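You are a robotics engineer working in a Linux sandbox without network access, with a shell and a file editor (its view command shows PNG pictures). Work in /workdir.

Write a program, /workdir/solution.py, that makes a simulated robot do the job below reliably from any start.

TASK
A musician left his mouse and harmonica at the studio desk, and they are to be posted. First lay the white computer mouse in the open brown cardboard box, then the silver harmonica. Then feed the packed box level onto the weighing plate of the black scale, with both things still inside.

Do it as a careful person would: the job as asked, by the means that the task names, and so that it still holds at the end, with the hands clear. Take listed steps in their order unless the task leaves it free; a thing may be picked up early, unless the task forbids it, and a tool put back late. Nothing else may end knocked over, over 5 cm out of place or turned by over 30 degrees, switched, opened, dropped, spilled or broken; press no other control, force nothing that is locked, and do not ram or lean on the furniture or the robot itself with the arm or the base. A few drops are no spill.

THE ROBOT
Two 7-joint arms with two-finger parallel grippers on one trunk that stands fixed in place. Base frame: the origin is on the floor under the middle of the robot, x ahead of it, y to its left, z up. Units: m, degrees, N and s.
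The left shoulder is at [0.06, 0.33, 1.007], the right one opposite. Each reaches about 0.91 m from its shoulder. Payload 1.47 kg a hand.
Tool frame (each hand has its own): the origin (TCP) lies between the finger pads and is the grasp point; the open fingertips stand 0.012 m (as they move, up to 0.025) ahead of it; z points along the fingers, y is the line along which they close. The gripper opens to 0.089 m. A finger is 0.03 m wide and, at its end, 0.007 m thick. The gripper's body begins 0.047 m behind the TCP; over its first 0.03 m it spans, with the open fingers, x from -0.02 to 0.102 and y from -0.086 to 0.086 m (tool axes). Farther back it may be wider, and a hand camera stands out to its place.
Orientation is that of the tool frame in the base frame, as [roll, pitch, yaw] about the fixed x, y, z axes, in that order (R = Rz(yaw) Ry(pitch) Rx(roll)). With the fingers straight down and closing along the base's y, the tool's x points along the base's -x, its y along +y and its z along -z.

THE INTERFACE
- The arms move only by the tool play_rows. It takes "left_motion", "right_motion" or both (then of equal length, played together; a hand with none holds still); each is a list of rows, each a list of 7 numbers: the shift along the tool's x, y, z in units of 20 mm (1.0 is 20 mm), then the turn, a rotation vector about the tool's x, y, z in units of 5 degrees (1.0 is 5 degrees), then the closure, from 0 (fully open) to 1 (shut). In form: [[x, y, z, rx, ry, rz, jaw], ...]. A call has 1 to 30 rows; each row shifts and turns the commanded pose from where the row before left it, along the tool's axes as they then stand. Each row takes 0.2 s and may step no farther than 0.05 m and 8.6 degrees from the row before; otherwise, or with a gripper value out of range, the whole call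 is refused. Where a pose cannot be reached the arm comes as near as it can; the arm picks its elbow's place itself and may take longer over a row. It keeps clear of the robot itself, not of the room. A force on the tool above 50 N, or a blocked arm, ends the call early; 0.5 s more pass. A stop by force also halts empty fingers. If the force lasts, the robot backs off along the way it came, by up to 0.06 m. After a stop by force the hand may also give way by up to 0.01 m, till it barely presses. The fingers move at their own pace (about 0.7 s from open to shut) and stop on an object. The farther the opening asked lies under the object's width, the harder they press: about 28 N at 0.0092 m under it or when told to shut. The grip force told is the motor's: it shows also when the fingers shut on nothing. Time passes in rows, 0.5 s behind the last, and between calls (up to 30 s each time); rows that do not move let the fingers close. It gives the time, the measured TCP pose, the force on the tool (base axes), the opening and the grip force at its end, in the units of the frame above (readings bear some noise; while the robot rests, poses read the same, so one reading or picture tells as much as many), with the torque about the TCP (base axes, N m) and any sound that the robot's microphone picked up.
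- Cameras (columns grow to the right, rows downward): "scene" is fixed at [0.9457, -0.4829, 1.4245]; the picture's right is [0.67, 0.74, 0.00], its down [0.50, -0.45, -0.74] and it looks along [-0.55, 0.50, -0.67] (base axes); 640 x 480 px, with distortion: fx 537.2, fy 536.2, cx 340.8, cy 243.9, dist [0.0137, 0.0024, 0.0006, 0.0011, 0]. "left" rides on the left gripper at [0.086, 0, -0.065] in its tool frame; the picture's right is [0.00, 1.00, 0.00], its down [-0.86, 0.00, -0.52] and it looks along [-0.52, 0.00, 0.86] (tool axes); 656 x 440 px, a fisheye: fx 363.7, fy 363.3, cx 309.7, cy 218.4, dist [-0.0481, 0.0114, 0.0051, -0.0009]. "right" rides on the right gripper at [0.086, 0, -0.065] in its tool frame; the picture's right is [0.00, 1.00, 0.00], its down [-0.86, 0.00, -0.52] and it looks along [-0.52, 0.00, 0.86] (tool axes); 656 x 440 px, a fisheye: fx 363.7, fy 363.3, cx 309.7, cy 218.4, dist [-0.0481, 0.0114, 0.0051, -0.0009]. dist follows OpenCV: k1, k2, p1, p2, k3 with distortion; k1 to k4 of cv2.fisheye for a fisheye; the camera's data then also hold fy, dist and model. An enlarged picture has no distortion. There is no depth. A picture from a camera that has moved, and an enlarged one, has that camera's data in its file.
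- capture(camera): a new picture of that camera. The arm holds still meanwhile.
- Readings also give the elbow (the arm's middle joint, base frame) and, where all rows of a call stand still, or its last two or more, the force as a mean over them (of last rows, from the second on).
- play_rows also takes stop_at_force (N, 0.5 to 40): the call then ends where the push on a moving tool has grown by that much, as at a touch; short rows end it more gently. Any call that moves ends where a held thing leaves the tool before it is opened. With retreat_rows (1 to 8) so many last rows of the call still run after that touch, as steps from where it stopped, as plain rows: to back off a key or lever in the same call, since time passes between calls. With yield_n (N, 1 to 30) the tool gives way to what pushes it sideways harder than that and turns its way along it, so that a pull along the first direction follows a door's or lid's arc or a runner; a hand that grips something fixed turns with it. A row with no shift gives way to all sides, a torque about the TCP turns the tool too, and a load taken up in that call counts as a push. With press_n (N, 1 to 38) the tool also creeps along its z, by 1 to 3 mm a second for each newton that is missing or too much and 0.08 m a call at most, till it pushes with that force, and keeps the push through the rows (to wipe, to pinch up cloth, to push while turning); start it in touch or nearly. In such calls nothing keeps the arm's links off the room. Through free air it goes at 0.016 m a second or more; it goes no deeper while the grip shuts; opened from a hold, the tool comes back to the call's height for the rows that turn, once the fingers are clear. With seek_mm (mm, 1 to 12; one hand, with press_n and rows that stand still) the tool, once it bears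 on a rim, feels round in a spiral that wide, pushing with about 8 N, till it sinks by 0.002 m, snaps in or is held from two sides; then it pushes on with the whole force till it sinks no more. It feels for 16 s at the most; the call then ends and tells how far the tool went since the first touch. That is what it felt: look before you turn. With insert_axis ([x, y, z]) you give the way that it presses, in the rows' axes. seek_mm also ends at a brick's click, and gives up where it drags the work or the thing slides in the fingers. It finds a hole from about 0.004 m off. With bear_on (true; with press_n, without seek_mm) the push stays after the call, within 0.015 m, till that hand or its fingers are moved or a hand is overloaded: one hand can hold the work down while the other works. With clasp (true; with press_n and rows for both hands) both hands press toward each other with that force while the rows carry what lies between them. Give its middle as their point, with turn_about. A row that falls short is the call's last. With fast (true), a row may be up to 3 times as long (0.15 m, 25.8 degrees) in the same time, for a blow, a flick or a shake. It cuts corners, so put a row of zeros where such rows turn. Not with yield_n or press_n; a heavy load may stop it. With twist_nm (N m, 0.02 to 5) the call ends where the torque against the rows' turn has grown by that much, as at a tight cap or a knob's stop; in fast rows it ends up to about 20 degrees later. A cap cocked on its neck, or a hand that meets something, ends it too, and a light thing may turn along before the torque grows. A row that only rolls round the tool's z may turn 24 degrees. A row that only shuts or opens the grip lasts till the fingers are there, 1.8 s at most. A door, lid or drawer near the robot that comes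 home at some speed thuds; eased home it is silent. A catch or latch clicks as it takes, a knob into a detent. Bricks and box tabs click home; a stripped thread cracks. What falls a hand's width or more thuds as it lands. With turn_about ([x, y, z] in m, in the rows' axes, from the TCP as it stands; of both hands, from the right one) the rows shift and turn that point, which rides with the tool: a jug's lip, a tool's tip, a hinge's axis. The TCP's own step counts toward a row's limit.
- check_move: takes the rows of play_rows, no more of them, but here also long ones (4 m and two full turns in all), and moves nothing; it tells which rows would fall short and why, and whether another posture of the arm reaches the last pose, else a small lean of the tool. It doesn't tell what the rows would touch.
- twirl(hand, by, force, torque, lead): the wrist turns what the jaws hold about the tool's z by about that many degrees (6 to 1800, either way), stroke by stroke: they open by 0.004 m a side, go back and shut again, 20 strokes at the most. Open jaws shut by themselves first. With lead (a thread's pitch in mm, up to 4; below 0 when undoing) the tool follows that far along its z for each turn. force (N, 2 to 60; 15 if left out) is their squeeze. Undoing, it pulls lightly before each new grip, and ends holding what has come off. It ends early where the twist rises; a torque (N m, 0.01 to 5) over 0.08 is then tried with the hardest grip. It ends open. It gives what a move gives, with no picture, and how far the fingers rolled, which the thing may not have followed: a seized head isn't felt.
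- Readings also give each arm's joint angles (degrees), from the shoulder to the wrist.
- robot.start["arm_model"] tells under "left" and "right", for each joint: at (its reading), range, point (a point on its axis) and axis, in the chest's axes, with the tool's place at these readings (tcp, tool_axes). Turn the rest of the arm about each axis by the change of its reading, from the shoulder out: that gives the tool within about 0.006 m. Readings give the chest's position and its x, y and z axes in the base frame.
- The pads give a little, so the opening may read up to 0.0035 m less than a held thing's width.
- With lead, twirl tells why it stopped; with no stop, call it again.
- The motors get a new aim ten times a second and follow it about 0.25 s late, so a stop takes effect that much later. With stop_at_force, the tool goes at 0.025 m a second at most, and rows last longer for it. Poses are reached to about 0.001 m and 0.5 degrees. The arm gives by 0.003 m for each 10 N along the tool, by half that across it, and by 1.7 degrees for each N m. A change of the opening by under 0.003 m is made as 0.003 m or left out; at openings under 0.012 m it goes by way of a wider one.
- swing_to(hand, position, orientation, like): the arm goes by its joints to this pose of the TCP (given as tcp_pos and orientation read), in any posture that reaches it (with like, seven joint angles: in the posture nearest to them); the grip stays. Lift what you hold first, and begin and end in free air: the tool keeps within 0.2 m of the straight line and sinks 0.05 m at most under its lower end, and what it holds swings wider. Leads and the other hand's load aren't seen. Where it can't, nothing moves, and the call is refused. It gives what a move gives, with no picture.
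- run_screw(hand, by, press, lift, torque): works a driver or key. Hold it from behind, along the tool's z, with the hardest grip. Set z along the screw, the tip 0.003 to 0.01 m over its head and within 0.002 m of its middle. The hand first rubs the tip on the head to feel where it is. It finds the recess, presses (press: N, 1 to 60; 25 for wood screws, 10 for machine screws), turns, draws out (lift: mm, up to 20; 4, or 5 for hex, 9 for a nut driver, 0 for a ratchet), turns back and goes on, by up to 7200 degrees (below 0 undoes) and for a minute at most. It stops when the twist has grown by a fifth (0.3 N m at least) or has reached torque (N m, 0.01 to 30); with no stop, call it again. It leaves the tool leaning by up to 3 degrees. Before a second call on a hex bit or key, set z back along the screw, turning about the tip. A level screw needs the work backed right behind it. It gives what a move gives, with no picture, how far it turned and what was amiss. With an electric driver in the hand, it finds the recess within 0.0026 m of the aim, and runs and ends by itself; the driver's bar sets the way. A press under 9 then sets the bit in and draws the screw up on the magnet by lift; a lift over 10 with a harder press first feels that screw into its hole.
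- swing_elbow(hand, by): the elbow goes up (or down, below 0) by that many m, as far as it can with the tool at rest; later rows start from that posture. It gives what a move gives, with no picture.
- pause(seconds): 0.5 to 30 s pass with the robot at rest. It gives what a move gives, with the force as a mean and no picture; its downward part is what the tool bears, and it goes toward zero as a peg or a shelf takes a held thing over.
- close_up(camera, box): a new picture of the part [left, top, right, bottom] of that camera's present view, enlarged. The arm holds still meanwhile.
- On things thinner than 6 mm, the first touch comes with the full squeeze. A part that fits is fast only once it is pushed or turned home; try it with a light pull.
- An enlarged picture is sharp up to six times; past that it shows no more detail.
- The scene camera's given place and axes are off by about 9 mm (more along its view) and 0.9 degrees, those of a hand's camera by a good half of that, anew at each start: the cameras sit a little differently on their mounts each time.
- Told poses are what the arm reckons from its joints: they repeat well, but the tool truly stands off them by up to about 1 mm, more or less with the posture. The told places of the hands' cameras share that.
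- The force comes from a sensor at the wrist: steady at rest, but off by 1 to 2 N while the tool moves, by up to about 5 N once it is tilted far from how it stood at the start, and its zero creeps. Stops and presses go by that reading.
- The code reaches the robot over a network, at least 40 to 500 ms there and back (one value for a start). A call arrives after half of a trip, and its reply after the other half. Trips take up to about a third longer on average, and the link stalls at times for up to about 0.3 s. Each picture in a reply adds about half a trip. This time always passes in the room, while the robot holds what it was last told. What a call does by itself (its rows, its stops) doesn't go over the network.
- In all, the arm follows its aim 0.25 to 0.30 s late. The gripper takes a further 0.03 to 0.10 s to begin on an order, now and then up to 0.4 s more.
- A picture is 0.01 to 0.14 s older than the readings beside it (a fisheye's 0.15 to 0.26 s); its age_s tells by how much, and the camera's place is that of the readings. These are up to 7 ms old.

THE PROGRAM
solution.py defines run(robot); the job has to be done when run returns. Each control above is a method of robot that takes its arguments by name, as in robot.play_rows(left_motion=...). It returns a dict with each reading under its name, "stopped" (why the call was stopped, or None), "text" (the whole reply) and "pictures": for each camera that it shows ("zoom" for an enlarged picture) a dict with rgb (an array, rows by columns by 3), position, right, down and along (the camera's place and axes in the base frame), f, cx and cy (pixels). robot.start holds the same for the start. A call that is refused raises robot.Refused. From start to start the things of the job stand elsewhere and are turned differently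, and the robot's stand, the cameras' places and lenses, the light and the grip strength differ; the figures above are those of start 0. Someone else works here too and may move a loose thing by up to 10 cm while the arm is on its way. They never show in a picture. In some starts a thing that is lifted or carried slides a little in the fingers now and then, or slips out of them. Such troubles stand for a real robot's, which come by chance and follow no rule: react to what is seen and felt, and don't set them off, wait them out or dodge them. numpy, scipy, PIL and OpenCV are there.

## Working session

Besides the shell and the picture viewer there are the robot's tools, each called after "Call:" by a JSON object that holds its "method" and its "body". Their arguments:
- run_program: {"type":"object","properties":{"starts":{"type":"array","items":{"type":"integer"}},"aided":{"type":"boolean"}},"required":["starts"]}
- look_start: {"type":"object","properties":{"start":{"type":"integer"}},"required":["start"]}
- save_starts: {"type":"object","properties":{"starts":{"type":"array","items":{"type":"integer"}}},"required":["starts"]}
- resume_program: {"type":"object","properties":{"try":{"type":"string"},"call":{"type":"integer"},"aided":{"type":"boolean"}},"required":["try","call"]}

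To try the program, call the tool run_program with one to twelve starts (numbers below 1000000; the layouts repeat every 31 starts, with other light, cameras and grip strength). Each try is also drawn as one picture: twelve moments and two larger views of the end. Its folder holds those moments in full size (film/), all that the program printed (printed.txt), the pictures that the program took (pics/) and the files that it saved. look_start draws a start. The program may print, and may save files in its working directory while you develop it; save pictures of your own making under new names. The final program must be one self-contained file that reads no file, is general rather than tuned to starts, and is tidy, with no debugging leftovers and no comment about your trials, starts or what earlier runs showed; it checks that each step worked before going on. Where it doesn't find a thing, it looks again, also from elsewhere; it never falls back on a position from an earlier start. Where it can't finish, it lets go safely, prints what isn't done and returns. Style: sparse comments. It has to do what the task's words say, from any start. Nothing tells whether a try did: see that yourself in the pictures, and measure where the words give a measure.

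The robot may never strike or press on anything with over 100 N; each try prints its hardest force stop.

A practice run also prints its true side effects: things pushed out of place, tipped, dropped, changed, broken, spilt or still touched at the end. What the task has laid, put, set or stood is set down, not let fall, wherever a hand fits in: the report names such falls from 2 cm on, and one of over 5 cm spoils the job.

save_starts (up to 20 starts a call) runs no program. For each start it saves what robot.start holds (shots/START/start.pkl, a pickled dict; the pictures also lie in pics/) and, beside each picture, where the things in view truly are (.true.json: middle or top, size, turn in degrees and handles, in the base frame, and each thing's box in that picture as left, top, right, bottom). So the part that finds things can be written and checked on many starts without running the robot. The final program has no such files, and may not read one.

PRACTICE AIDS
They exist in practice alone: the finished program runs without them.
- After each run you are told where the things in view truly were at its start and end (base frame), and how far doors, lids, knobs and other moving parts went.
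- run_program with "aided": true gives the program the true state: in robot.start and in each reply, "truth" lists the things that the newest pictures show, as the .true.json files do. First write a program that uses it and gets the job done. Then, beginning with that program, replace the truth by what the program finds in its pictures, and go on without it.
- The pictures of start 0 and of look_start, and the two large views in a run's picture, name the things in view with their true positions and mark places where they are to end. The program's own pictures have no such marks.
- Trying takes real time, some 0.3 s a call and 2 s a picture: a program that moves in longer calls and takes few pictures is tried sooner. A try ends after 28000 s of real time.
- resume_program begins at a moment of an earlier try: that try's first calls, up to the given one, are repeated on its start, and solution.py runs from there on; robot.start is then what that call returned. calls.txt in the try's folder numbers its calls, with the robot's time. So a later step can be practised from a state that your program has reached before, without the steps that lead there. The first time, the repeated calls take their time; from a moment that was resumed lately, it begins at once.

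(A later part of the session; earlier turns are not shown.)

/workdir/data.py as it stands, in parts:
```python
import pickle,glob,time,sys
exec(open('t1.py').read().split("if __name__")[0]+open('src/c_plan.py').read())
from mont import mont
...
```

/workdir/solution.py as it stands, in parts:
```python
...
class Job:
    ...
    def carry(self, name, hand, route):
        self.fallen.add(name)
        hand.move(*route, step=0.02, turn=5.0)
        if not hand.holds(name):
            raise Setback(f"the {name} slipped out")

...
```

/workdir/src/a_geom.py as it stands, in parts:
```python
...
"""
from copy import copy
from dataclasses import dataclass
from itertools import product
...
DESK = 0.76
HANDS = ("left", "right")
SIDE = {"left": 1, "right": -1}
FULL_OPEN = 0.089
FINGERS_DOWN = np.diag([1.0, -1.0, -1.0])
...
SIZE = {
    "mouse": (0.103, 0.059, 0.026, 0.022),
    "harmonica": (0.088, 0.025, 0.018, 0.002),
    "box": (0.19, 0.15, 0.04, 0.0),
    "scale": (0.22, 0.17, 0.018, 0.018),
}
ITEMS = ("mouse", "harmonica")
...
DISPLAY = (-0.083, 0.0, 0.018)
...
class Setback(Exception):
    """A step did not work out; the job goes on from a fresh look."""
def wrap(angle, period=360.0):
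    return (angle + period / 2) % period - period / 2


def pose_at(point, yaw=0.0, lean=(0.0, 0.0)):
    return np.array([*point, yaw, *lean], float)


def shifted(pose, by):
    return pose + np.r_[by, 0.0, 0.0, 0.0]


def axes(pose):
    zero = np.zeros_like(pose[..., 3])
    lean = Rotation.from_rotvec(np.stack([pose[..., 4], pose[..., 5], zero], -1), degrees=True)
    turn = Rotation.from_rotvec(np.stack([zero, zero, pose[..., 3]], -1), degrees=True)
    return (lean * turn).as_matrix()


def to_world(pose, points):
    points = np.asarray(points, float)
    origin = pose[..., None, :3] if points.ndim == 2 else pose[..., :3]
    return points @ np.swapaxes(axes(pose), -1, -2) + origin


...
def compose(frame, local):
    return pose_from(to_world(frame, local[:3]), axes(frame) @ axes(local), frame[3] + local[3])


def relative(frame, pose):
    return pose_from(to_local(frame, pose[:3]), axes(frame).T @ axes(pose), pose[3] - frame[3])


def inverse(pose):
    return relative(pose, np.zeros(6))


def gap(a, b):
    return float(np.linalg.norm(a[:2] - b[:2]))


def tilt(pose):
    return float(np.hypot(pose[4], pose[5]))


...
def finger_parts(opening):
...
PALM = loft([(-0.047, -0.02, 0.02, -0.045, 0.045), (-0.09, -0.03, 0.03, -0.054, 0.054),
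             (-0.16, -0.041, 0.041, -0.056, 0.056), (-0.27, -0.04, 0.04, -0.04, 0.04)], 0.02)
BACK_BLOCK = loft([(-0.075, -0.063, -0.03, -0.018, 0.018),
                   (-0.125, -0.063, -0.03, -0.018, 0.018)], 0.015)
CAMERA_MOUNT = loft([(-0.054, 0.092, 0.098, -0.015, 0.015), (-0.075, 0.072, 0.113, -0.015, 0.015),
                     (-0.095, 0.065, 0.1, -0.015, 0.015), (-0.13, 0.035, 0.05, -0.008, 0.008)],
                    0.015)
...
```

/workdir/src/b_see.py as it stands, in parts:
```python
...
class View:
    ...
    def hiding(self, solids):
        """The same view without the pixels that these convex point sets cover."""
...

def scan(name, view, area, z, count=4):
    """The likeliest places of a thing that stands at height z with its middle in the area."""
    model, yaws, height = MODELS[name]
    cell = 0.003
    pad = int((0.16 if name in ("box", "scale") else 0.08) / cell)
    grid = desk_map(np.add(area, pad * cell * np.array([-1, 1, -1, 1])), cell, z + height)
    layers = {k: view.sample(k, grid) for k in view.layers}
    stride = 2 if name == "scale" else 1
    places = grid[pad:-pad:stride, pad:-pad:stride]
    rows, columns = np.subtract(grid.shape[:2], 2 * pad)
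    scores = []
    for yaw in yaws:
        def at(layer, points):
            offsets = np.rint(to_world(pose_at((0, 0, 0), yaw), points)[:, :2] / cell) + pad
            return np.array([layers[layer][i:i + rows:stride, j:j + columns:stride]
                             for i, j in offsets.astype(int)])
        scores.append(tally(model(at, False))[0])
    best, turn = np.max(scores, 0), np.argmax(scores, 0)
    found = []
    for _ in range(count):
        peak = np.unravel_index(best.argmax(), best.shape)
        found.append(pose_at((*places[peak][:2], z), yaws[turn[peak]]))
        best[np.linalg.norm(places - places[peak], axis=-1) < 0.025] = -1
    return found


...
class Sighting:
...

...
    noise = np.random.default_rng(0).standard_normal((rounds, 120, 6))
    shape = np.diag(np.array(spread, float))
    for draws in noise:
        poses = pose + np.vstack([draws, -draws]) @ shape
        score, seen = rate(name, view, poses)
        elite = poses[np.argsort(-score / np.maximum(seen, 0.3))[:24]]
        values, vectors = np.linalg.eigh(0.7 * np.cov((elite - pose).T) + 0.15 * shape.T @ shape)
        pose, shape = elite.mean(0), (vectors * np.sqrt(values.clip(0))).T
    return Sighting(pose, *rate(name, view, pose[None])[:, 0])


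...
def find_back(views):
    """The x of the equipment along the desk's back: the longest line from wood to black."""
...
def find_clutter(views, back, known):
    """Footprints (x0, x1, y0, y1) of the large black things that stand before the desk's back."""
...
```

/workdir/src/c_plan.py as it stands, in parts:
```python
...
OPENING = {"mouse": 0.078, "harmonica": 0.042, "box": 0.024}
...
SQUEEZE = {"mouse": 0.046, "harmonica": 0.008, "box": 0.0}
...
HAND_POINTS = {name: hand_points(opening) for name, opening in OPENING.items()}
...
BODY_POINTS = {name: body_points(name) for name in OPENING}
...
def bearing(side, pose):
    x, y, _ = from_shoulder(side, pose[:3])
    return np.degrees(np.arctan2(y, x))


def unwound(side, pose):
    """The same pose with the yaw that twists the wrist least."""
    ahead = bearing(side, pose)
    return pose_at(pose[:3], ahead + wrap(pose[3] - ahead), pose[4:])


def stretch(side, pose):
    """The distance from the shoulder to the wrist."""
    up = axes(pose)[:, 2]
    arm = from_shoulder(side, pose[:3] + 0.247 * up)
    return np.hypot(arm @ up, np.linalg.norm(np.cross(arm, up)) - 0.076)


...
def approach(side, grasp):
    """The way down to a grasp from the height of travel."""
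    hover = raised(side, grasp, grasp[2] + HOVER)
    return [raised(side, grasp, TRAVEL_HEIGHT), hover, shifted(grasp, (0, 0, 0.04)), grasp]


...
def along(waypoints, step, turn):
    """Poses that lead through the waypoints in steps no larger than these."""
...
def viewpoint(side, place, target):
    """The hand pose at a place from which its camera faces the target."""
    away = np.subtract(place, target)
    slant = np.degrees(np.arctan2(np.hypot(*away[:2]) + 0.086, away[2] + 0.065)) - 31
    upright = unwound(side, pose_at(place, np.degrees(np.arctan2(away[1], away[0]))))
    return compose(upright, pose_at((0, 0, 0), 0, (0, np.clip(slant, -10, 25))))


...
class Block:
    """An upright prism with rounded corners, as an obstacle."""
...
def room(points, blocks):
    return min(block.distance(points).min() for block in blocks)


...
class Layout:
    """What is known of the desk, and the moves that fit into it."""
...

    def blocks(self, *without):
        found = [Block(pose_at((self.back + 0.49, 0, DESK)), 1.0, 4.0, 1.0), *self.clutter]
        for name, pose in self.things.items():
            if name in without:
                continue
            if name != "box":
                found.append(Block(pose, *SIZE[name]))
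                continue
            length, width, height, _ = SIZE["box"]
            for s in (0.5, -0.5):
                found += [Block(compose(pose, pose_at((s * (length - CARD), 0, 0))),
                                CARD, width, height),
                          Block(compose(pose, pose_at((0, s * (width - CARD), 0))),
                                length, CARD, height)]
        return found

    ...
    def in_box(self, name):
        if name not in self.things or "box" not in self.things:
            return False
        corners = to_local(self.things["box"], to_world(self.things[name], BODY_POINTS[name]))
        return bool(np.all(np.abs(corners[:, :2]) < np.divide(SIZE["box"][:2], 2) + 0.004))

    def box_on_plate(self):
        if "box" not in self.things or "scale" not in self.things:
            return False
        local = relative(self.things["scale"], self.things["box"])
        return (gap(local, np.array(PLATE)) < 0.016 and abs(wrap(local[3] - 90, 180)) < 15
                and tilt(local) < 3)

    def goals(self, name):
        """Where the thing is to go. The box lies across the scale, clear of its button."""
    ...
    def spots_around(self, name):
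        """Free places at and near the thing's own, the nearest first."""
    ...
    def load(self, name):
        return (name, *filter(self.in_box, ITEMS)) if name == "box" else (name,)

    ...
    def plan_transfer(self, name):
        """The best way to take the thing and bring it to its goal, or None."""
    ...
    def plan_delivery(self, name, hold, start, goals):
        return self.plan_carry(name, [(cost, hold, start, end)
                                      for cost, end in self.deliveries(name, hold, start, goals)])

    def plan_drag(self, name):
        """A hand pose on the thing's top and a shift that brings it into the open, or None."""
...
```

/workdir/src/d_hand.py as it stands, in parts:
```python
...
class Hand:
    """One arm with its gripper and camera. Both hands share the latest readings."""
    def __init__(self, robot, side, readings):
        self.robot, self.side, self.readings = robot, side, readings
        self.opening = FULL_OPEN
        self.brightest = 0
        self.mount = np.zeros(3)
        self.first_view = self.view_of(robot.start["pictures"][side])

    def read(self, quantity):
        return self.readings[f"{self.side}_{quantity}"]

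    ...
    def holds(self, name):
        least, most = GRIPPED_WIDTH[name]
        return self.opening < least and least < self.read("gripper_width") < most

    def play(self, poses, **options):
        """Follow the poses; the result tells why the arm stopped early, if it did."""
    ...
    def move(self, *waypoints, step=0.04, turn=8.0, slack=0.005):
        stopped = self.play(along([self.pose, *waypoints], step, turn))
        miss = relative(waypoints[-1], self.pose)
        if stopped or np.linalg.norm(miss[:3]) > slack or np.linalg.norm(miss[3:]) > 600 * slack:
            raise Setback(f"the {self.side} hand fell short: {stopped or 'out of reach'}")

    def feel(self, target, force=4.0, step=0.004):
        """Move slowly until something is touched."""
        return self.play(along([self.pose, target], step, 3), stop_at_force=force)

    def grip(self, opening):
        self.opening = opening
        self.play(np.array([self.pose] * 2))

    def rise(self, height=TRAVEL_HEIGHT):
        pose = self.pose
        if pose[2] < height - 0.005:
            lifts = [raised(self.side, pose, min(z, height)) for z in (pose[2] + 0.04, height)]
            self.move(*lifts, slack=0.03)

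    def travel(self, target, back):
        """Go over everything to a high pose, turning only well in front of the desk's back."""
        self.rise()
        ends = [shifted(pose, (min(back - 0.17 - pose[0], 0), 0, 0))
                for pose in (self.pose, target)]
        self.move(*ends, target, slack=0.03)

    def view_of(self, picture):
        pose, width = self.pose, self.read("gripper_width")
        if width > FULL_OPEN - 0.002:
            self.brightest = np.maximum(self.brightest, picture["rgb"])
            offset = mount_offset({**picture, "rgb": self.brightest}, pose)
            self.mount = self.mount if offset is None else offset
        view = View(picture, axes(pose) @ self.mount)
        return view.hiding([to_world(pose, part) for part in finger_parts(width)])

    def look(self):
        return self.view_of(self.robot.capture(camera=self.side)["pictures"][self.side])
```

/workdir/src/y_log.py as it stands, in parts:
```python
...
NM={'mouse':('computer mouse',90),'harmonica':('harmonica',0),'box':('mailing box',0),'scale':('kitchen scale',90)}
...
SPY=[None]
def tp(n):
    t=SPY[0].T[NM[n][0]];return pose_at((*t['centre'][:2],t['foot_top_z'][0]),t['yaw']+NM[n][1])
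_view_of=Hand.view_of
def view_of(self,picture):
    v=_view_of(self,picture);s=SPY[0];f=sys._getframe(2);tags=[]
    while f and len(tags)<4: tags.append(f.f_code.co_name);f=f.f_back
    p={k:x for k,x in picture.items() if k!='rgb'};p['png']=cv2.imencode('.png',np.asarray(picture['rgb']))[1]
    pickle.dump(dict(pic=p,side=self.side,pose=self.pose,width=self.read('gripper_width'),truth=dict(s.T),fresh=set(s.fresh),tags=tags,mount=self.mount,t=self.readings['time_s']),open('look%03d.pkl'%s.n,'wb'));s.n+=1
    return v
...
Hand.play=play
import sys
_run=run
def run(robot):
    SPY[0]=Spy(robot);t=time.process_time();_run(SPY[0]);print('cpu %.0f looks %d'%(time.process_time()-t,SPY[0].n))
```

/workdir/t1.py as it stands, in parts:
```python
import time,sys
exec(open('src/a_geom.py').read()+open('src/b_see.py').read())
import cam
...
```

```bash
cd /workdir && python3 - <<'EOF'
s=open('src/b_see.py').read()
s=s.replace('''def refine(name, view, pose, spread=(0.004, 0.004, 0, 4, 0, 0), rounds=7):
    """Fit a pose to the view by the cross-entropy method."""''','''def propped(poses):
    """Leaning poses of the box, each with its lowest corner on the desk."""
    poses = poses.copy()
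    poses[:, 2] = DESK + np.abs(axes(poses)[:, 2, :2]) @ SIZE["box"][:2] / 2
    return poses


def refine(name, view, pose, spread=(0.004, 0.004, 0, 4, 0, 0), rounds=7, settle=np.copy):
    """Fit a pose to the view by the cross-entropy method."""''')
s=s.replace("poses = pose + np.vstack([draws, -draws]) @ shape","poses = settle(pose + np.vstack([draws, -draws]) @ shape)")
s=s.replace("def scan(name, view, area, z, count=4):","def scan(name, view, area, z, count):")
open('src/b_see.py','w').write(s)
EOF
cat > src/c2_find.py <<'EOF'


# ---------------------------------------------------------------- finding

# The quality of a sighting from which on it is trusted, and below which it is dismissed.
CONVINCING = {"box": 0.6, "scale": 0.6, "mouse": 0.78, "harmonica": 0.78}
PLAUSIBLE = {"box": 0.38, "scale": 0.4, "mouse": 0.6, "harmonica": 0.55}
NOTHING = Sighting(np.zeros(6), 0.0, 0.0)


class Finder:
    """Finds the things of a layout in pictures."""

    def __init__(self, layout):
        self.layout = layout
        self.decoys = {name: [] for name in SIZE}
        self.handled = set()

    def models(self, name):
        return (name, "upturned") if name == "harmonica" and name in self.handled else (name,)

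    def fit(self, name, model, view, pose):
        resting = self.layout.resting
        sighting = refine(model, view, resting(name, pose))
        if abs(resting(name, sighting.pose)[2] - sighting.pose[2]) > 0.002:
            sighting = refine(model, view, resting(name, sighting.pose))
        if name == "box" and name in self.handled:
            leaning = refine(model, view, pose, (0.007, 0.007, 0, 2, 5, 5), 12, propped)
            if tilt(leaning.pose) > 3 and leaning.quality > sighting.quality + 0.08:
                return leaning
        return sighting

    def merit(self, name, sighting):
        """The sighting's quality, less where the thing cannot be or has been mistaken before."""
        pose, layout = sighting.pose, self.layout
        decoys = list(self.decoys[name])
        if name == "harmonica" and "scale" in layout.things:
            decoys.append(to_world(layout.things["scale"], DISPLAY))
        blocked = room(pose[None, :3], layout.fixtures()) < -0.006
        return sighting.quality - 0.3 * (blocked or any(gap(pose, d) < 0.015 for d in decoys))

    def search(self, name, views, area):
        """The best sighting in an area (x0, x1, y0, y1); a thing is presumed to stay put."""
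        known, options = self.layout.things.get(name), [(0.0, NOTHING)]
        heights = (DESK, DESK + SIZE["scale"][2]) if "box" in self.handled else (DESK,)
        for view, model in product(views, self.models(name)):
            seeds = [] if known is None else [known]
            for z in heights[:2 if name == "box" else 1]:
                seeds += scan(model, view, area, z, 3 if name in ITEMS else 2)
            for seed in seeds:
                sighting = self.fit(name, model, view, seed)
                stayed = known is not None and gap(sighting.pose, known) < 0.012
                slant = gap(view.position, sighting.pose) / (view.position[2] - DESK)
                options.append((self.merit(name, sighting) + 0.06 * stayed - 0.06 * slant
                                + 0.1 * sighting.seen, sighting))
        return max(options, key=first)[1]

    def search_near(self, name, views):
        x, y = self.layout.things[name][:2]
        return self.search(name, views, (x - 0.13, x + 0.13, y - 0.13, y + 0.13))

    def search_desk(self, name, views):
        things, back = self.layout.things, self.layout.back
        if name == "scale" and "box" in things:
            views = [view.hiding([to_world(things["box"], BODY_POINTS["box"])]) for view in views]
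        if name in things:
            sighting = self.search_near(name, views)
            if self.merit(name, sighting) > CONVINCING[name]:
                return sighting
        return self.search(name, views, (back - 0.45, back, -0.6, 0.6))
EOF
python3 - <<'EOF'
s=open('src/c_plan.py').read()
s=s.replace('''    def blocks(self, *without):
        found = [Block(pose_at((self.back + 0.49, 0, DESK)), 1.0, 4.0, 1.0), *self.clutter]
''','''    def fixtures(self):
        """The equipment along the back with its shelf and controls, and what stands before it."""
        return [Block(pose_at((self.back + 0.49, 0, DESK)), 1.0, 4.0, 1.0)] + [
            Block(pose_at(((x0 + x1) / 2, (y0 + y1) / 2, DESK)), x1 - x0, y1 - y0 + 0.008, 0.165)
            for x0, x1, y0, y1 in self.clutter]

    def blocks(self, *without):
        found = self.fixtures()
''')
open('src/c_plan.py','w').write(s)
s=open('src/d_hand.py').read()
s=s.replace('''    def feel(self, target, force=4.0, step=0.004):
        """Move slowly until something is touched."""
        return self.play(along([self.pose, target], step, 3), stop_at_force=force)
''','''    def feel(self, target, creep=0.0, force=4.0):
        """Go down until something is touched, creeping over the last stretch."""
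        pose = self.pose
        near = shifted(target, (0, 0, np.clip(pose[2] - target[2], 0, creep)))
        poses = np.vstack([along([pose, near], 0.004, 3), along([near, target], 0.0015, 3)[1:]])
        return self.play(poses, stop_at_force=force)
''')
open('src/d_hand.py','w').write(s)
EOF
cat > src/e_job.py <<'EOF'


# ---------------------------------------------------------------- the job

STEPS = {"mouse": "lay the mouse in the box", "harmonica": "lay the harmonica in the box",
         "box": "set the packed box on the scale"}
# Places to look from: the hand, its distance from the desk's back, its y and its z.
LOOKOUTS = [("left", 0.33, 0.18, 1.12), ("right", 0.33, -0.17, 1.12)]
MORE_LOOKOUTS = [("right", 0.22, -0.05, 1.05), ("left", 0.22, 0.12, 1.05),
                 ("right", 0.3, -0.36, 1.08), ("left", 0.3, 0.36, 1.08)]


class Job:
    def __init__(self, robot):
        readings = dict(robot.start)
        self.robot = robot
        self.hands = {side: Hand(robot, side, readings) for side in HANDS}
        self.layout = Layout()
        self.finder = Finder(self.layout)
        self.fallen = set()
        self.doubted = set()

    # ------------------------------------------------------------ looking

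    def other(self, hand):
        return self.hands["left" if hand.side == "right" else "right"]

    def park(self, hand, work_y, facing=None):
        """Bring a hand out of the way of work at this y, facing a point if one is given."""
        sign = SIDE[hand.side]
        place = np.array([0.32, sign * np.clip(sign * work_y + 0.34, 0.32, 0.6), 1.1])
        pose = pose_at(place, bearing(hand.side, place) - 150 * sign)
        hand.travel(pose if facing is None else viewpoint(hand.side, place, facing),
                    self.layout.back)

    def look_from(self, side, distance, y, z):
        hand, back = self.hands[side], self.layout.back
        hand.travel(unwound(side, pose_at((max(back - distance, 0.3), y, z), 180)), back)
        if hand.opening < FULL_OPEN:
            hand.grip(FULL_OPEN)
        return hand.look()

    def size_up_room(self):
        """Draw both hands back, and find the back of the desk from there."""
        views = []
        for hand in self.hands.values():
            hand.rise(1.1)
            home = pose_at((0.33, 0.22 * SIDE[hand.side], 1.12), hand.pose[3])
            # Tipped back, the camera has a light ground behind the fingertips that locate it.
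            hand.move(compose(home, pose_at((0, 0, 0), 0, (0, -15))), slack=0.05)
            hand.look()
            hand.move(home, slack=0.05)
            views += [hand.look(), hand.view_of_start()]
        back, length = find_back(views)
        if length < 0.03:
            raise Setback("cannot see how far the desk is free")
        self.layout.back = back

    def survey(self):
        """Find all things afresh, looking from more places while one is in doubt."""
        layout, finder = self.layout, self.finder
        if layout.back is None:
            self.size_up_room()
        inner_first = sorted(LOOKOUTS, key=lambda at: SIDE[at[0]] * self.hands[at[0]].pose[1])
        views = [self.look_from(*lookout) for lookout in inner_first]
        merits = dict.fromkeys(("box", "scale", *ITEMS), 0.0)

        def look_for(names, views):
            for name in names:
                sighting = finder.search_desk(name, views)
                if finder.merit(name, sighting) > max(merits[name], PLAUSIBLE[name]):
                    merits[name], layout.things[name] = finder.merit(name, sighting), sighting.pose

        look_for(("box", "scale"), views)
        back, length = find_back(views)
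        layout.back = back if length > 0.06 and abs(back - layout.back) < 0.04 else layout.back
        bases = {name: layout.things[name] for name in ("box", "scale") if merits[name]}
        layout.clutter = find_clutter(views, layout.back, bases)
        look_for(ITEMS, views)
        for side, *place in MORE_LOOKOUTS:
            unsure = [name for name in merits if merits[name] < CONVINCING[name]]
            if unsure:
                self.park(self.other(self.hands[side]), place[1])
                look_for(unsure, [self.look_from(side, *place)])
        missing = [name for name in merits if not merits[name]]
        if missing:
            raise Setback("cannot see the " + " or the ".join(missing))

    def confirm(self, name, hand):
        """The thing's pose as seen from close above; it has to be about where it was."""
        before, sighting = self.layout.things[name], self.finder.search_near(name, [hand.look()])
        if sighting.quality < PLAUSIBLE[name]:
            self.finder.decoys[name].append(before)
            raise Setback(f"the {name} is not where it was")
        self.layout.things[name] = sighting.pose
        if gap(sighting.pose, before) > 0.025 or abs(wrap(sighting.pose[3] - before[3], 180)) > 25:
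            raise Setback(f"the {name} has moved")
        sighting.pose[3] = before[3] + wrap(sighting.pose[3] - before[3], 180)
        return sighting.pose

    def seems_gone(self, name, view):
        """A last glance from very close, where little shows; it is heeded once in a row."""
        if name in self.doubted:
            self.doubted.remove(name)
            return False
        pose = self.layout.things[name]
        fits = [refine(model, view, pose) for model in self.finder.models(name)]
        if all(fit.score < (PLAUSIBLE[name] - 0.08) * fit.seen or gap(fit.pose, pose) > 0.016
               for fit in fits):
            self.doubted.add(name)
        return name in self.doubted

    def load_points(self, name, hold):
        return to_world(compose(self.hands[hold.side].pose, inverse(hold.grip)), BODY_POINTS[name])

    def second_view(self, name, hold, target):
        """The idle hand's view of a place, without the working hand and its load."""
        hand = self.hands[hold.side]
        self.park(self.other(hand), hand.pose[1], facing=target[:3])
        parts = [*finger_parts(hand.opening), PALM, BACK_BLOCK, CAMERA_MOUNT]
        return self.other(hand).look().hiding(
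            [self.load_points(name, hold), *(to_world(hand.pose, part) for part in parts)])

    def follow_box(self, name, hold):
        """Look for the box under a held thing; the result is how far it has moved."""
        before = self.layout.things["box"]
        views = [self.hands[hold.side].look().hiding([self.load_points(name, hold)])]
        sighting = self.finder.search_near("box", views)
        if sighting.quality < PLAUSIBLE["box"] or gap(sighting.pose, before) > 0.015:
            sighting = self.finder.search_near("box", views + [self.second_view(name, hold, before)])
        if sighting.quality < PLAUSIBLE["box"]:
            raise Setback("the box is not where it was")
        sighting.pose[3] = before[3] + wrap(sighting.pose[3] - before[3], 180)
        self.layout.move_box(sighting.pose)
        return gap(sighting.pose, before) + abs(sighting.pose[3] - before[3]) / 600

    def follow_scale(self, hold):
        """Look for the scale under the held box; only a clear change of place counts."""
        before = self.layout.things["scale"]
        view = self.second_view("box", hold, before)
        sighting = self.finder.search_near("scale", [view])
        if (gap(sighting.pose, before) < 0.025
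                or sighting.quality < max(refine("scale", view, before).quality + 0.2, 0.6)):
            return 0.0
        self.layout.things["scale"] = sighting.pose
        return gap(sighting.pose, before)

    # ------------------------------------------------------------ handling

    def close_in(self, name, hand, grasp, opening):
        """Bring the hand to hover over a grasp, and look at the thing again from there."""
        high, hover = approach(hand.side, grasp)[:2]
        hand.travel(high, self.layout.back)
        hand.grip(opening)
        hand.move(hover, slack=0.01)
        return self.confirm(name, hand)

    def take(self, name, hold):
        hand = self.hands[hold.side]
        planned = unwound(hand.side, compose(self.layout.things[name], hold.grip))
        grasp = compose(self.close_in(name, hand, planned, OPENING[name]), hold.grip)
        grasp[3] = planned[3] + wrap(grasp[3] - planned[3])
        if room(to_world(grasp, HAND_POINTS[name]), self.layout.blocks(name)) < 0:
            raise Setback(f"there is no room for the fingers at the {name}")
        self.finder.handled.add(name)
        hand.move(shifted(grasp, (0, 0, 0.05)), slack=0.01)
        if hand.feel(grasp) and hand.pose[2] > grasp[2] + 0.005:
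            raise Setback(f"the fingers met something on the way to the {name}")
        if self.seems_gone(name, hand.look()):
            raise Setback(f"the {name} does not seem to be between the fingers")
        hand.grip(SQUEEZE[name])
        if not hand.holds(name):
            hand.grip(OPENING[name])
            raise Setback(f"the fingers missed the {name}")
        self.fallen.add(name)

    def deliver(self, name, hold):
        hand, layout = self.hands[hold.side], self.layout
        base = "scale" if name == "box" else "box"
        for _ in range(4):
            plan = layout.plan_delivery(name, hold, hand.pose, layout.goals(name))
            if plan is None:
                break
            goal = relative(layout.things[base], plan.end)
            hand.carry(name, *plan.route)
            if (self.follow_scale(hold) if name == "box" else self.follow_box(name, hold)) > 0.012:
                continue
            end = compose(layout.things[base], goal)
            hand.carry(name, pose_at((*end[:2], plan.route[-1][2]), end[3], end[4:]))
            hand.lower(name, end)
            if hand.pose[2] > end[2] + 0.02:
                break
            if name == "box" or not self.seems_gone(
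                    "box", hand.look().hiding([self.load_points(name, hold)])):
                self.fallen.discard(name)
                return self.release(name, hold)
        raise Setback(f"there is no way to set the {name} down at the {base}")

    def release(self, name, hold):
        """Note where the thing now lies, and open the fingers."""
        hand, layout = self.hands[hold.side], self.layout
        pose = layout.resting(name, compose(hand.pose, inverse(hold.grip)))
        if name == "box":
            layout.move_box(pose)
        layout.things[name] = pose
        hand.grip(OPENING[name])

    def put_back(self, name, hold):
        """Set a held thing down on a free place near where it came from."""
        hand, layout = self.hands[hold.side], self.layout
        spots = [layout.resting(name, spot) for spot in layout.spots_around(name)[:8]]
        plan = layout.plan_delivery(name, hold, hand.pose, spots)
        with suppress(Setback, self.robot.Refused):
            if plan:
                hand.carry(name, *plan.route)
        with suppress(Setback):
            pose = hand.pose
            hand.lower(name, shifted(pose, (0, 0, DESK + hold.grip[2] - pose[2])), creep=0.04)

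    def transfer(self, name, plan):
        hold, hand, sign = plan.hold, self.hands[plan.hold.side], SIDE[plan.hold.side]
        self.park(self.other(hand), min(plan.route[0][1], plan.end[1], key=lambda y: sign * y))
        self.take(name, hold)
        try:
            self.deliver(name, hold)
        except (Setback, self.robot.Refused):
            if hand.holds(name):
                self.put_back(name, hold)
            self.release(name, hold)
            raise

    def drag(self, name):
        """Slide a hemmed-in thing into the open with the fingertips on its top."""
        plan = self.layout.plan_drag(name)
        if plan is None:
            raise Setback(f"there is no way to get at the {name}")
        side, touch, shift = plan
        hand, before = self.hands[side], self.layout.things[name]
        self.park(self.other(hand), touch[1])
        touch = shifted(touch, self.close_in(name, hand, touch, 0.04)[:3] - before[:3])
        self.finder.handled.add(name)
        hand.grip(0.0)
        hand.move(shifted(touch, (0, 0, 0.03)), slack=0.01)
        if not hand.feel(shifted(touch, (0, 0, -0.008)), creep=0.02, force=3.0):
            raise Setback(f"the fingers missed the {name}")
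        hand.wipe(shift)
        self.layout.things[name] = shifted(self.layout.things[name], shift)

    # ------------------------------------------------------------ deciding

    def left_to_do(self):
        todo = [name for name in ITEMS if not self.layout.in_box(name)]
        return todo + ["box"] if todo or not self.layout.box_on_plate() else []

    def next_step(self):
        """Take the next step; the result tells whether there was one."""
        todo = self.left_to_do()
        for name in STEPS:
            fell_into_place = name in self.fallen and name not in todo
            self.fallen.discard(name)
            plan = self.layout.plan_transfer(name) if fell_into_place or name in todo else None
            if plan:
                self.transfer(name, plan)
            elif name not in todo:
                continue
            elif name in ITEMS:
                self.drag(name)
            else:
                raise Setback("there is no room to carry the box")
            return True
        return False

    def work(self):
        """Do the job; the result lists the steps that are not done."""
        for _ in range(16):
            try:
                for hand in self.hands.values():
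                    hand.rise()
                self.survey()
                if not self.next_step():
                    return []
            except (Setback, self.robot.Refused) as trouble:
                print(f"Looking again: {trouble}.")
        for hand in self.hands.values():
            with suppress(Setback, self.robot.Refused):
                hand.rise()
        return self.left_to_do()


def run(robot):
    undone = Job(robot).work()
    print("Not done: " + "; ".join(STEPS[name] for name in undone) if undone else "Done.")
EOF
python3 - <<'EOF'
s=open('src/a_geom.py').read().replace("from copy import copy\n","from contextlib import suppress\nfrom copy import copy\n");open('src/a_geom.py','w').write(s)
s=open('src/c_plan.py').read()
s=s.replace('''    def box_on_plate(self):''','''    def move_box(self, pose):
        """Note the box's new pose; what lies in it goes along."""
        for name in self.load("box")[1:]:
            self.things[name] = compose(pose, relative(self.things["box"], self.things[name]))
        self.things["box"] = pose

    def box_on_plate(self):''')
open('src/c_plan.py','w').write(s)
s=open('src/d_hand.py').read()
s=s.replace("        self.first_view = self.view_of(robot.start[\"pictures\"][side])\n","        self.start_pose = self.pose\n        self.view_of(robot.start[\"pictures\"][side], self.start_pose)\n")
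s=s.replace('''    def view_of(self, picture):
        pose, width = self.pose, self.read("gripper_width")
''','''    def view_of(self, picture, pose):
        width = self.read("gripper_width")
''')
s=s.replace('''    def look(self):
        return self.view_of(self.robot.capture(camera=self.side)["pictures"][self.side])''','''    def view_of_start(self):
        return self.view_of(self.robot.start["pictures"][self.side], self.start_pose)

    def look(self):
        return self.view_of(self.robot.capture(camera=self.side)["pictures"][self.side], self.pose)''')
s=s.replace('''    def grip(self, opening):''','''    def carry(self, name, *waypoints):
        try:
            self.move(*waypoints, step=0.02, turn=5.0, slack=0.008)
        finally:
            self.check_hold(name)

    def lower(self, name, end, creep=0.018):
        """Set the held thing down by feel."""
        self.feel(shifted(end, (0, 0, -0.008)), creep)
        self.check_hold(name)

    def check_hold(self, name):
        if not self.holds(name):
            raise Setback(f"the {name} slipped out of the fingers")

    def wipe(self, shift):
        """Press down lightly and move along the desk."""
        pose = self.pose
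        self.play(along([pose] * 4 + [shifted(pose, shift)], 0.005, 3), press_n=5,
                  insert_axis=(-axes(pose)[2] @ FINGERS_DOWN).tolist())

    def grip(self, opening):''')
open('src/d_hand.py','w').write(s)
s=open('src/y_log.py').read()
s=s.replace("def view_of(self,picture):\n    v=_view_of(self,picture);","def view_of(self,picture,pose):\n    v=_view_of(self,picture,pose);").replace("pose=self.pose,width","pose=pose,width")
s=s.replace("import sys\n",'''import sys
def log(*a): open('moves.txt','a').write('# '+' '.join(map(str,a))+'\\n')
_search=Finder.search
def search(self,name,views,area):
    r=_search(self,name,views,area);e=''
    if NM[name][0] in SPY[0].T:
        t=tp(name);e='ERR %s %.0f'%(np.round((r.pose-t)[:3]*1e3).astype(int).tolist(),wrap(r.pose[3]-t[3],180))
    log('search',name,sys._getframe(2).f_code.co_name,'look',SPY[0].n-1,np.round(r.pose,3).tolist(),'q%.2f seen%.2f'%(r.quality,r.seen),e);return r
Finder.search=search
''')
open('src/y_log.py','w').write(s)
EOF
cat > build.sh <<'EOF'
cd /workdir
cat src/a_geom.py src/b_see.py src/c_plan.py src/c2_find.py src/d_hand.py src/e_job.py "$@" > solution.py && python3 -c "import solution" && wc -l solution.py
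EOF
sh build.sh src/y_log.py
```

```text
1269 solution.py
```

Call:
{"method": "run_program", "body": {"starts": [3,5,6,7], "aided": true}}

```text
start 3: the program ran to its end; ended at 193 s after 81 calls; force stops 0; side effects: none; picture: runs/009_start3/film.png
truly, at the start (base frame, m): computer mouse middle [0.515, 0.225, 0.776], turned -78.0 degrees; mailing box top [0.5, -0.03, 0.763], turned -90.0 degrees; harmonica middle [0.593, -0.167, 0.769], turned 17.0 degrees; mailing box middle [0.5, -0.03, 0.78], turned -90.0 degrees; kitchen scale pan top [0.518, -0.3, 0.778], turned -90.0 degrees; small video monitor middle [0.667, 0.102, 0.838], turned -92.0 degrees; round mouse pad middle [0.537, 0.235, 0.761], turned -90.0 degrees; kitchen scale middle [0.5, -0.3, 0.769], turned -90.0 degrees; kitchen scale tare button middle [0.414, -0.355, 0.779], slid to -0.0 (shut 0.0, open 0.002); computer power button middle [0.764, -0.156, 0.844], slid to -0.0 (shut 0.0, open 0.003); first red patch lead plug middle [0.66, -0.373, 0.766], turned -1.0 degrees; computer record button middle [0.764, -0.156, 0.797], slid to -0.0 (shut 0.0, open 0.003)
truly, at the end (base frame, m): computer mouse middle [0.529, -0.272, 0.794], turned -89.0 degrees; mailing box top [0.521, -0.298, 0.781], turned -89.0 degrees; harmonica middle [0.528, -0.345, 0.79], turned 0.0 degrees; mailing box middle [0.521, -0.298, 0.798], turned -89.0 degrees; kitchen scale pan top [0.519, -0.306, 0.778], turned -92.0 degrees; round mouse pad middle [0.537, 0.235, 0.761], turned -90.0 degrees; kitchen scale middle [0.501, -0.305, 0.769], turned -92.0 degrees; small video monitor middle [0.667, 0.102, 0.838], turned -92.0 degrees; kitchen scale tare button middle [0.414, -0.357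, 0.779], slid to -0.0 (shut 0.0, open 0.002); computer power button middle [0.764, -0.156, 0.844], slid to -0.0 (shut 0.0, open 0.003)
truly, parts that move: kitchen scale tare button slides from 0 (shut) to 2 (open) mm: -0 at the start, -0 to -0 on the way, -0 at the end; computer power button slides from 0 (shut) to 3 (open) mm: -0 at the start, -0 to -0 on the way, -0 at the end; computer record button slides from 0 (shut) to 3 (open) mm: -0 at the start, -0 to -0 on the way, -0 at the end; modeller level knob turns from 0 (shut) to 270 (open) degrees: 135 at the start, 135 to 135 on the way, 135 at the end; modeller treble knob turns from 0 (shut) to 270 (open) degrees: 135 at the start, 135 to 135 on the way, 135 at the end; modeller bass knob turns from 0 (shut) to 270 (open) degrees: 135 at the start, 135 to 135 on the way, 135 at the end; modeller store button slides from 0 (shut) to 3 (open) mm: -0 at the start, -0 to -0 on the way, -0 at the end; modeller drive knob turns from 0 (shut) to 270 (open) degrees: 135 at the start, 135 to 135 on the way, 135 at the end
Done.
cpu 21 looks 27

start 5: the program ran to its end; ended at 168 s after 82 calls; force stops 0; side effects: none; picture: runs/009_start5/film.png
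truly, at the start (base frame, m): computer mouse middle [0.515, 0.225, 0.776], turned -78.0 degrees; mailing box top [0.474, -0.044, 0.763], turned -64.0 degrees; harmonica middle [0.701, -0.121, 0.769], turned 6.0 degrees; mailing box middle [0.474, -0.044, 0.78], turned -64.0 degrees; kitchen scale pan top [0.518, -0.3, 0.778], turned -90.0 degrees; round mouse pad middle [0.537, 0.235, 0.761], turned -90.0 degrees; small video monitor middle [0.667, 0.102, 0.838], turned -92.0 degrees; kitchen scale middle [0.5, -0.3, 0.769], turned -90.0 degrees; kitchen scale tare button middle [0.414, -0.355, 0.779], slid to -0.0 (shut 0.0, open 0.002); first red patch lead plug middle [0.66, -0.373, 0.766], turned -1.0 degrees; computer power button middle [0.764, -0.156, 0.844], slid to -0.0 (shut 0.0, open 0.003); computer record button middle [0.764, -0.156, 0.797], slid to -0.0 (shut 0.0, open 0.003)
truly, at the end (base frame, m): computer mouse middle [0.518, -0.27, 0.794], turned -89.0 degrees; mailing box top [0.515, -0.297, 0.781], turned -91.0 degrees; harmonica middle [0.515, -0.346, 0.79], turned 179.0 degrees; mailing box middle [0.515, -0.297, 0.798], turned -91.0 degrees; kitchen scale pan top [0.518, -0.3, 0.778], turned -90.0 degrees; round mouse pad middle [0.537, 0.235, 0.761], turned -90.0 degrees; kitchen scale middle [0.5, -0.3, 0.769], turned -90.0 degrees; small video monitor middle [0.667, 0.102, 0.838], turned -92.0 degrees; kitchen scale tare button middle [0.414, -0.355, 0.779], slid to -0.0 (shut 0.0, open 0.002); computer power button middle [0.764, -0.156, 0.844], slid to -0.0 (shut 0.0, open 0.003)
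truly, parts that move: kitchen scale tare button slides from 0 (shut) to 2 (open) mm: -0 at the start, -0 to -0 on the way, -0 at the end; computer power button slides from 0 (shut) to 3 (open) mm: -0 at the start, -0 to -0 on the way, -0 at the end; computer record button slides from 0 (shut) to 3 (open) mm: -0 at the start, -0 to -0 on the way, -0 at the end; modeller power button slides from 0 (shut) to 3 (open) mm: -0 at the start, -0 to -0 on the way, -0 at the end; modeller level knob turns from 0 (shut) to 270 (open) degrees: 135 at the start, 135 to 135 on the way, 135 at the end; modeller treble knob turns from 0 (shut) to 270 (open) degrees: 135 at the start, 135 to 135 on the way, 135 at the end; modeller bass knob turns from 0 (shut) to 270 (open) degrees: 135 at the start, 135 to 135 on the way, 135 at the end; modeller store button slides from 0 (shut) to 3 (open) mm: -0 at the start, -0 to -0 on the way, -0 at the end
Done.
cpu 22 looks 27

start 6: the program ran to its end; ended at 178 s after 79 calls; force stops 0; side effects: none; picture: runs/009_start6/film.png
truly, at the start (base frame, m): computer mouse middle [0.565, 0.225, 0.776], turned -78.0 degrees; mailing box top [0.525, 0.001, 0.763], turned -88.0 degrees; harmonica middle [0.745, -0.145, 0.769], turned -106.0 degrees; mailing box middle [0.525, 0.001, 0.78], turned -88.0 degrees; kitchen scale pan top [0.568, -0.3, 0.778], turned -90.0 degrees; kitchen scale middle [0.55, -0.3, 0.769], turned -90.0 degrees; kitchen scale tare button middle [0.464, -0.355, 0.779], slid to -0.0 (shut 0.0, open 0.002); round mouse pad middle [0.587, 0.235, 0.761], turned -90.0 degrees; first red patch lead plug middle [0.71, -0.373, 0.766], turned -1.0 degrees; small video monitor middle [0.717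, 0.103, 0.838], turned -92.0 degrees; first blue patch lead plug middle [0.78, -0.383, 0.766], turned -1.0 degrees; red patch lead middle [0.73, -0.54, 0.764]; blue patch lead middle [0.8, -0.55, 0.764]; cable tester test button middle [0.892, -0.47, 0.814], slid to -0.0 (shut 0.0, open 0.003)
truly, at the end (base frame, m): computer mouse middle [0.572, -0.269, 0.794], turned -89.0 degrees; mailing box top [0.566, -0.298, 0.781], turned -90.0 degrees; harmonica middle [0.567, -0.344, 0.79], turned -179.0 degrees; mailing box middle [0.566, -0.298, 0.798], turned -90.0 degrees; kitchen scale pan top [0.568, -0.3, 0.778], turned -90.0 degrees; round mouse pad middle [0.587, 0.235, 0.761], turned -90.0 degrees; kitchen scale middle [0.55, -0.3, 0.769], turned -90.0 degrees; small video monitor middle [0.717, 0.103, 0.838], turned -92.0 degrees; kitchen scale tare button middle [0.464, -0.355, 0.779], slid to -0.0 (shut 0.0, open 0.002); computer power button middle [0.814, -0.156, 0.844], slid to -0.0 (shut 0.0, open 0.003)
truly, parts that move: kitchen scale tare button slides from 0 (shut) to 2 (open) mm: -0 at the start, -0 to -0 on the way, -0 at the end; cable tester test button slides from 0 (shut) to 3 (open) mm: -0 at the start, -0 to -0 on the way, -0 at the end; computer power button slides from 0 (shut) to 3 (open) mm: -0 at the start, -0 to -0 on the way, -0 at the end; modeller power button slides from 0 (shut) to 3 (open) mm: -0 at the start, -0 to -0 on the way, -0 at the end; modeller level knob turns from 0 (shut) to 270 (open) degrees: 135 at the start, 135 to 135 on the way, 135 at the end; modeller treble knob turns from 0 (shut) to 270 (open) degrees: 135 at the start, 135 to 135 on the way, 135 at the end; modeller bass knob turns from 0 (shut)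 to 270 (open) degrees: 135 at the start, 135 to 135 on the way, 135 at the end; modeller store button slides from 0 (shut) to 3 (open) mm: -0 at the start, -0 to -0 on the way, -0 at the end
Done.
cpu 21 looks 27

start 7: the program ran to its end; ended at 164 s after 81 calls; force stops 0; side effects: none; picture: runs/009_start7/film.png
truly, at the start (base frame, m): computer mouse middle [0.515, 0.225, 0.776], turned -78.0 degrees; mailing box top [0.465, 0.009, 0.763], turned 123.0 degrees; harmonica middle [0.687, -0.208, 0.769], turned 63.0 degrees; mailing box middle [0.465, 0.009, 0.78], turned 123.0 degrees; kitchen scale pan top [0.518, -0.3, 0.778], turned -90.0 degrees; small video monitor middle [0.667, 0.102, 0.838], turned -92.0 degrees; round mouse pad middle [0.537, 0.235, 0.761], turned -90.0 degrees; kitchen scale tare button middle [0.414, -0.355, 0.779], slid to -0.0 (shut 0.0, open 0.002); kitchen scale middle [0.5, -0.3, 0.769], turned -90.0 degrees; first red patch lead plug middle [0.66, -0.373, 0.766], turned -1.0 degrees; computer power button middle [0.764, -0.156, 0.844], slid to -0.0 (shut 0.0, open 0.003)
truly, at the end (base frame, m): computer mouse middle [0.519, -0.276, 0.794], turned -91.0 degrees; mailing box top [0.515, -0.305, 0.781], turned 89.0 degrees; harmonica middle [0.511, -0.347, 0.79], turned -2.0 degrees; mailing box middle [0.515, -0.305, 0.798], turned 89.0 degrees; kitchen scale pan top [0.518, -0.3, 0.778], turned -90.0 degrees; round mouse pad middle [0.537, 0.235, 0.761], turned -90.0 degrees; kitchen scale middle [0.5, -0.3, 0.769], turned -90.0 degrees; small video monitor middle [0.667, 0.102, 0.838], turned -92.0 degrees; kitchen scale tare button middle [0.414, -0.355, 0.779], slid to -0.0 (shut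 0.0, open 0.002); computer power button middle [0.764, -0.156, 0.844], slid to -0.0 (shut 0.0, open 0.003)
truly, parts that move: kitchen scale tare button slides from 0 (shut) to 2 (open) mm: -0 at the start, -0 to -0 on the way, -0 at the end; computer power button slides from 0 (shut) to 3 (open) mm: -0 at the start, -0 to -0 on the way, -0 at the end; modeller power button slides from 0 (shut) to 3 (open) mm: -0 at the start, -0 to -0 on the way, -0 at the end; modeller level knob turns from 0 (shut) to 270 (open) degrees: 135 at the start, 135 to 135 on the way, 135 at the end; modeller treble knob turns from 0 (shut) to 270 (open) degrees: 135 at the start, 135 to 135 on the way, 135 at the end; modeller bass knob turns from 0 (shut) to 270 (open) degrees: 135 at the start, 135 to 135 on the way, 135 at the end; modeller store button slides from 0 (shut) to 3 (open) mm: -0 at the start, -0 to -0 on the way, -0 at the end; modeller drive knob turns from 0 (shut) to 270 (open) degrees: 135 at the start, 135 to 135 on the way, 135 at the end
Done.
cpu 22 looks 27
```

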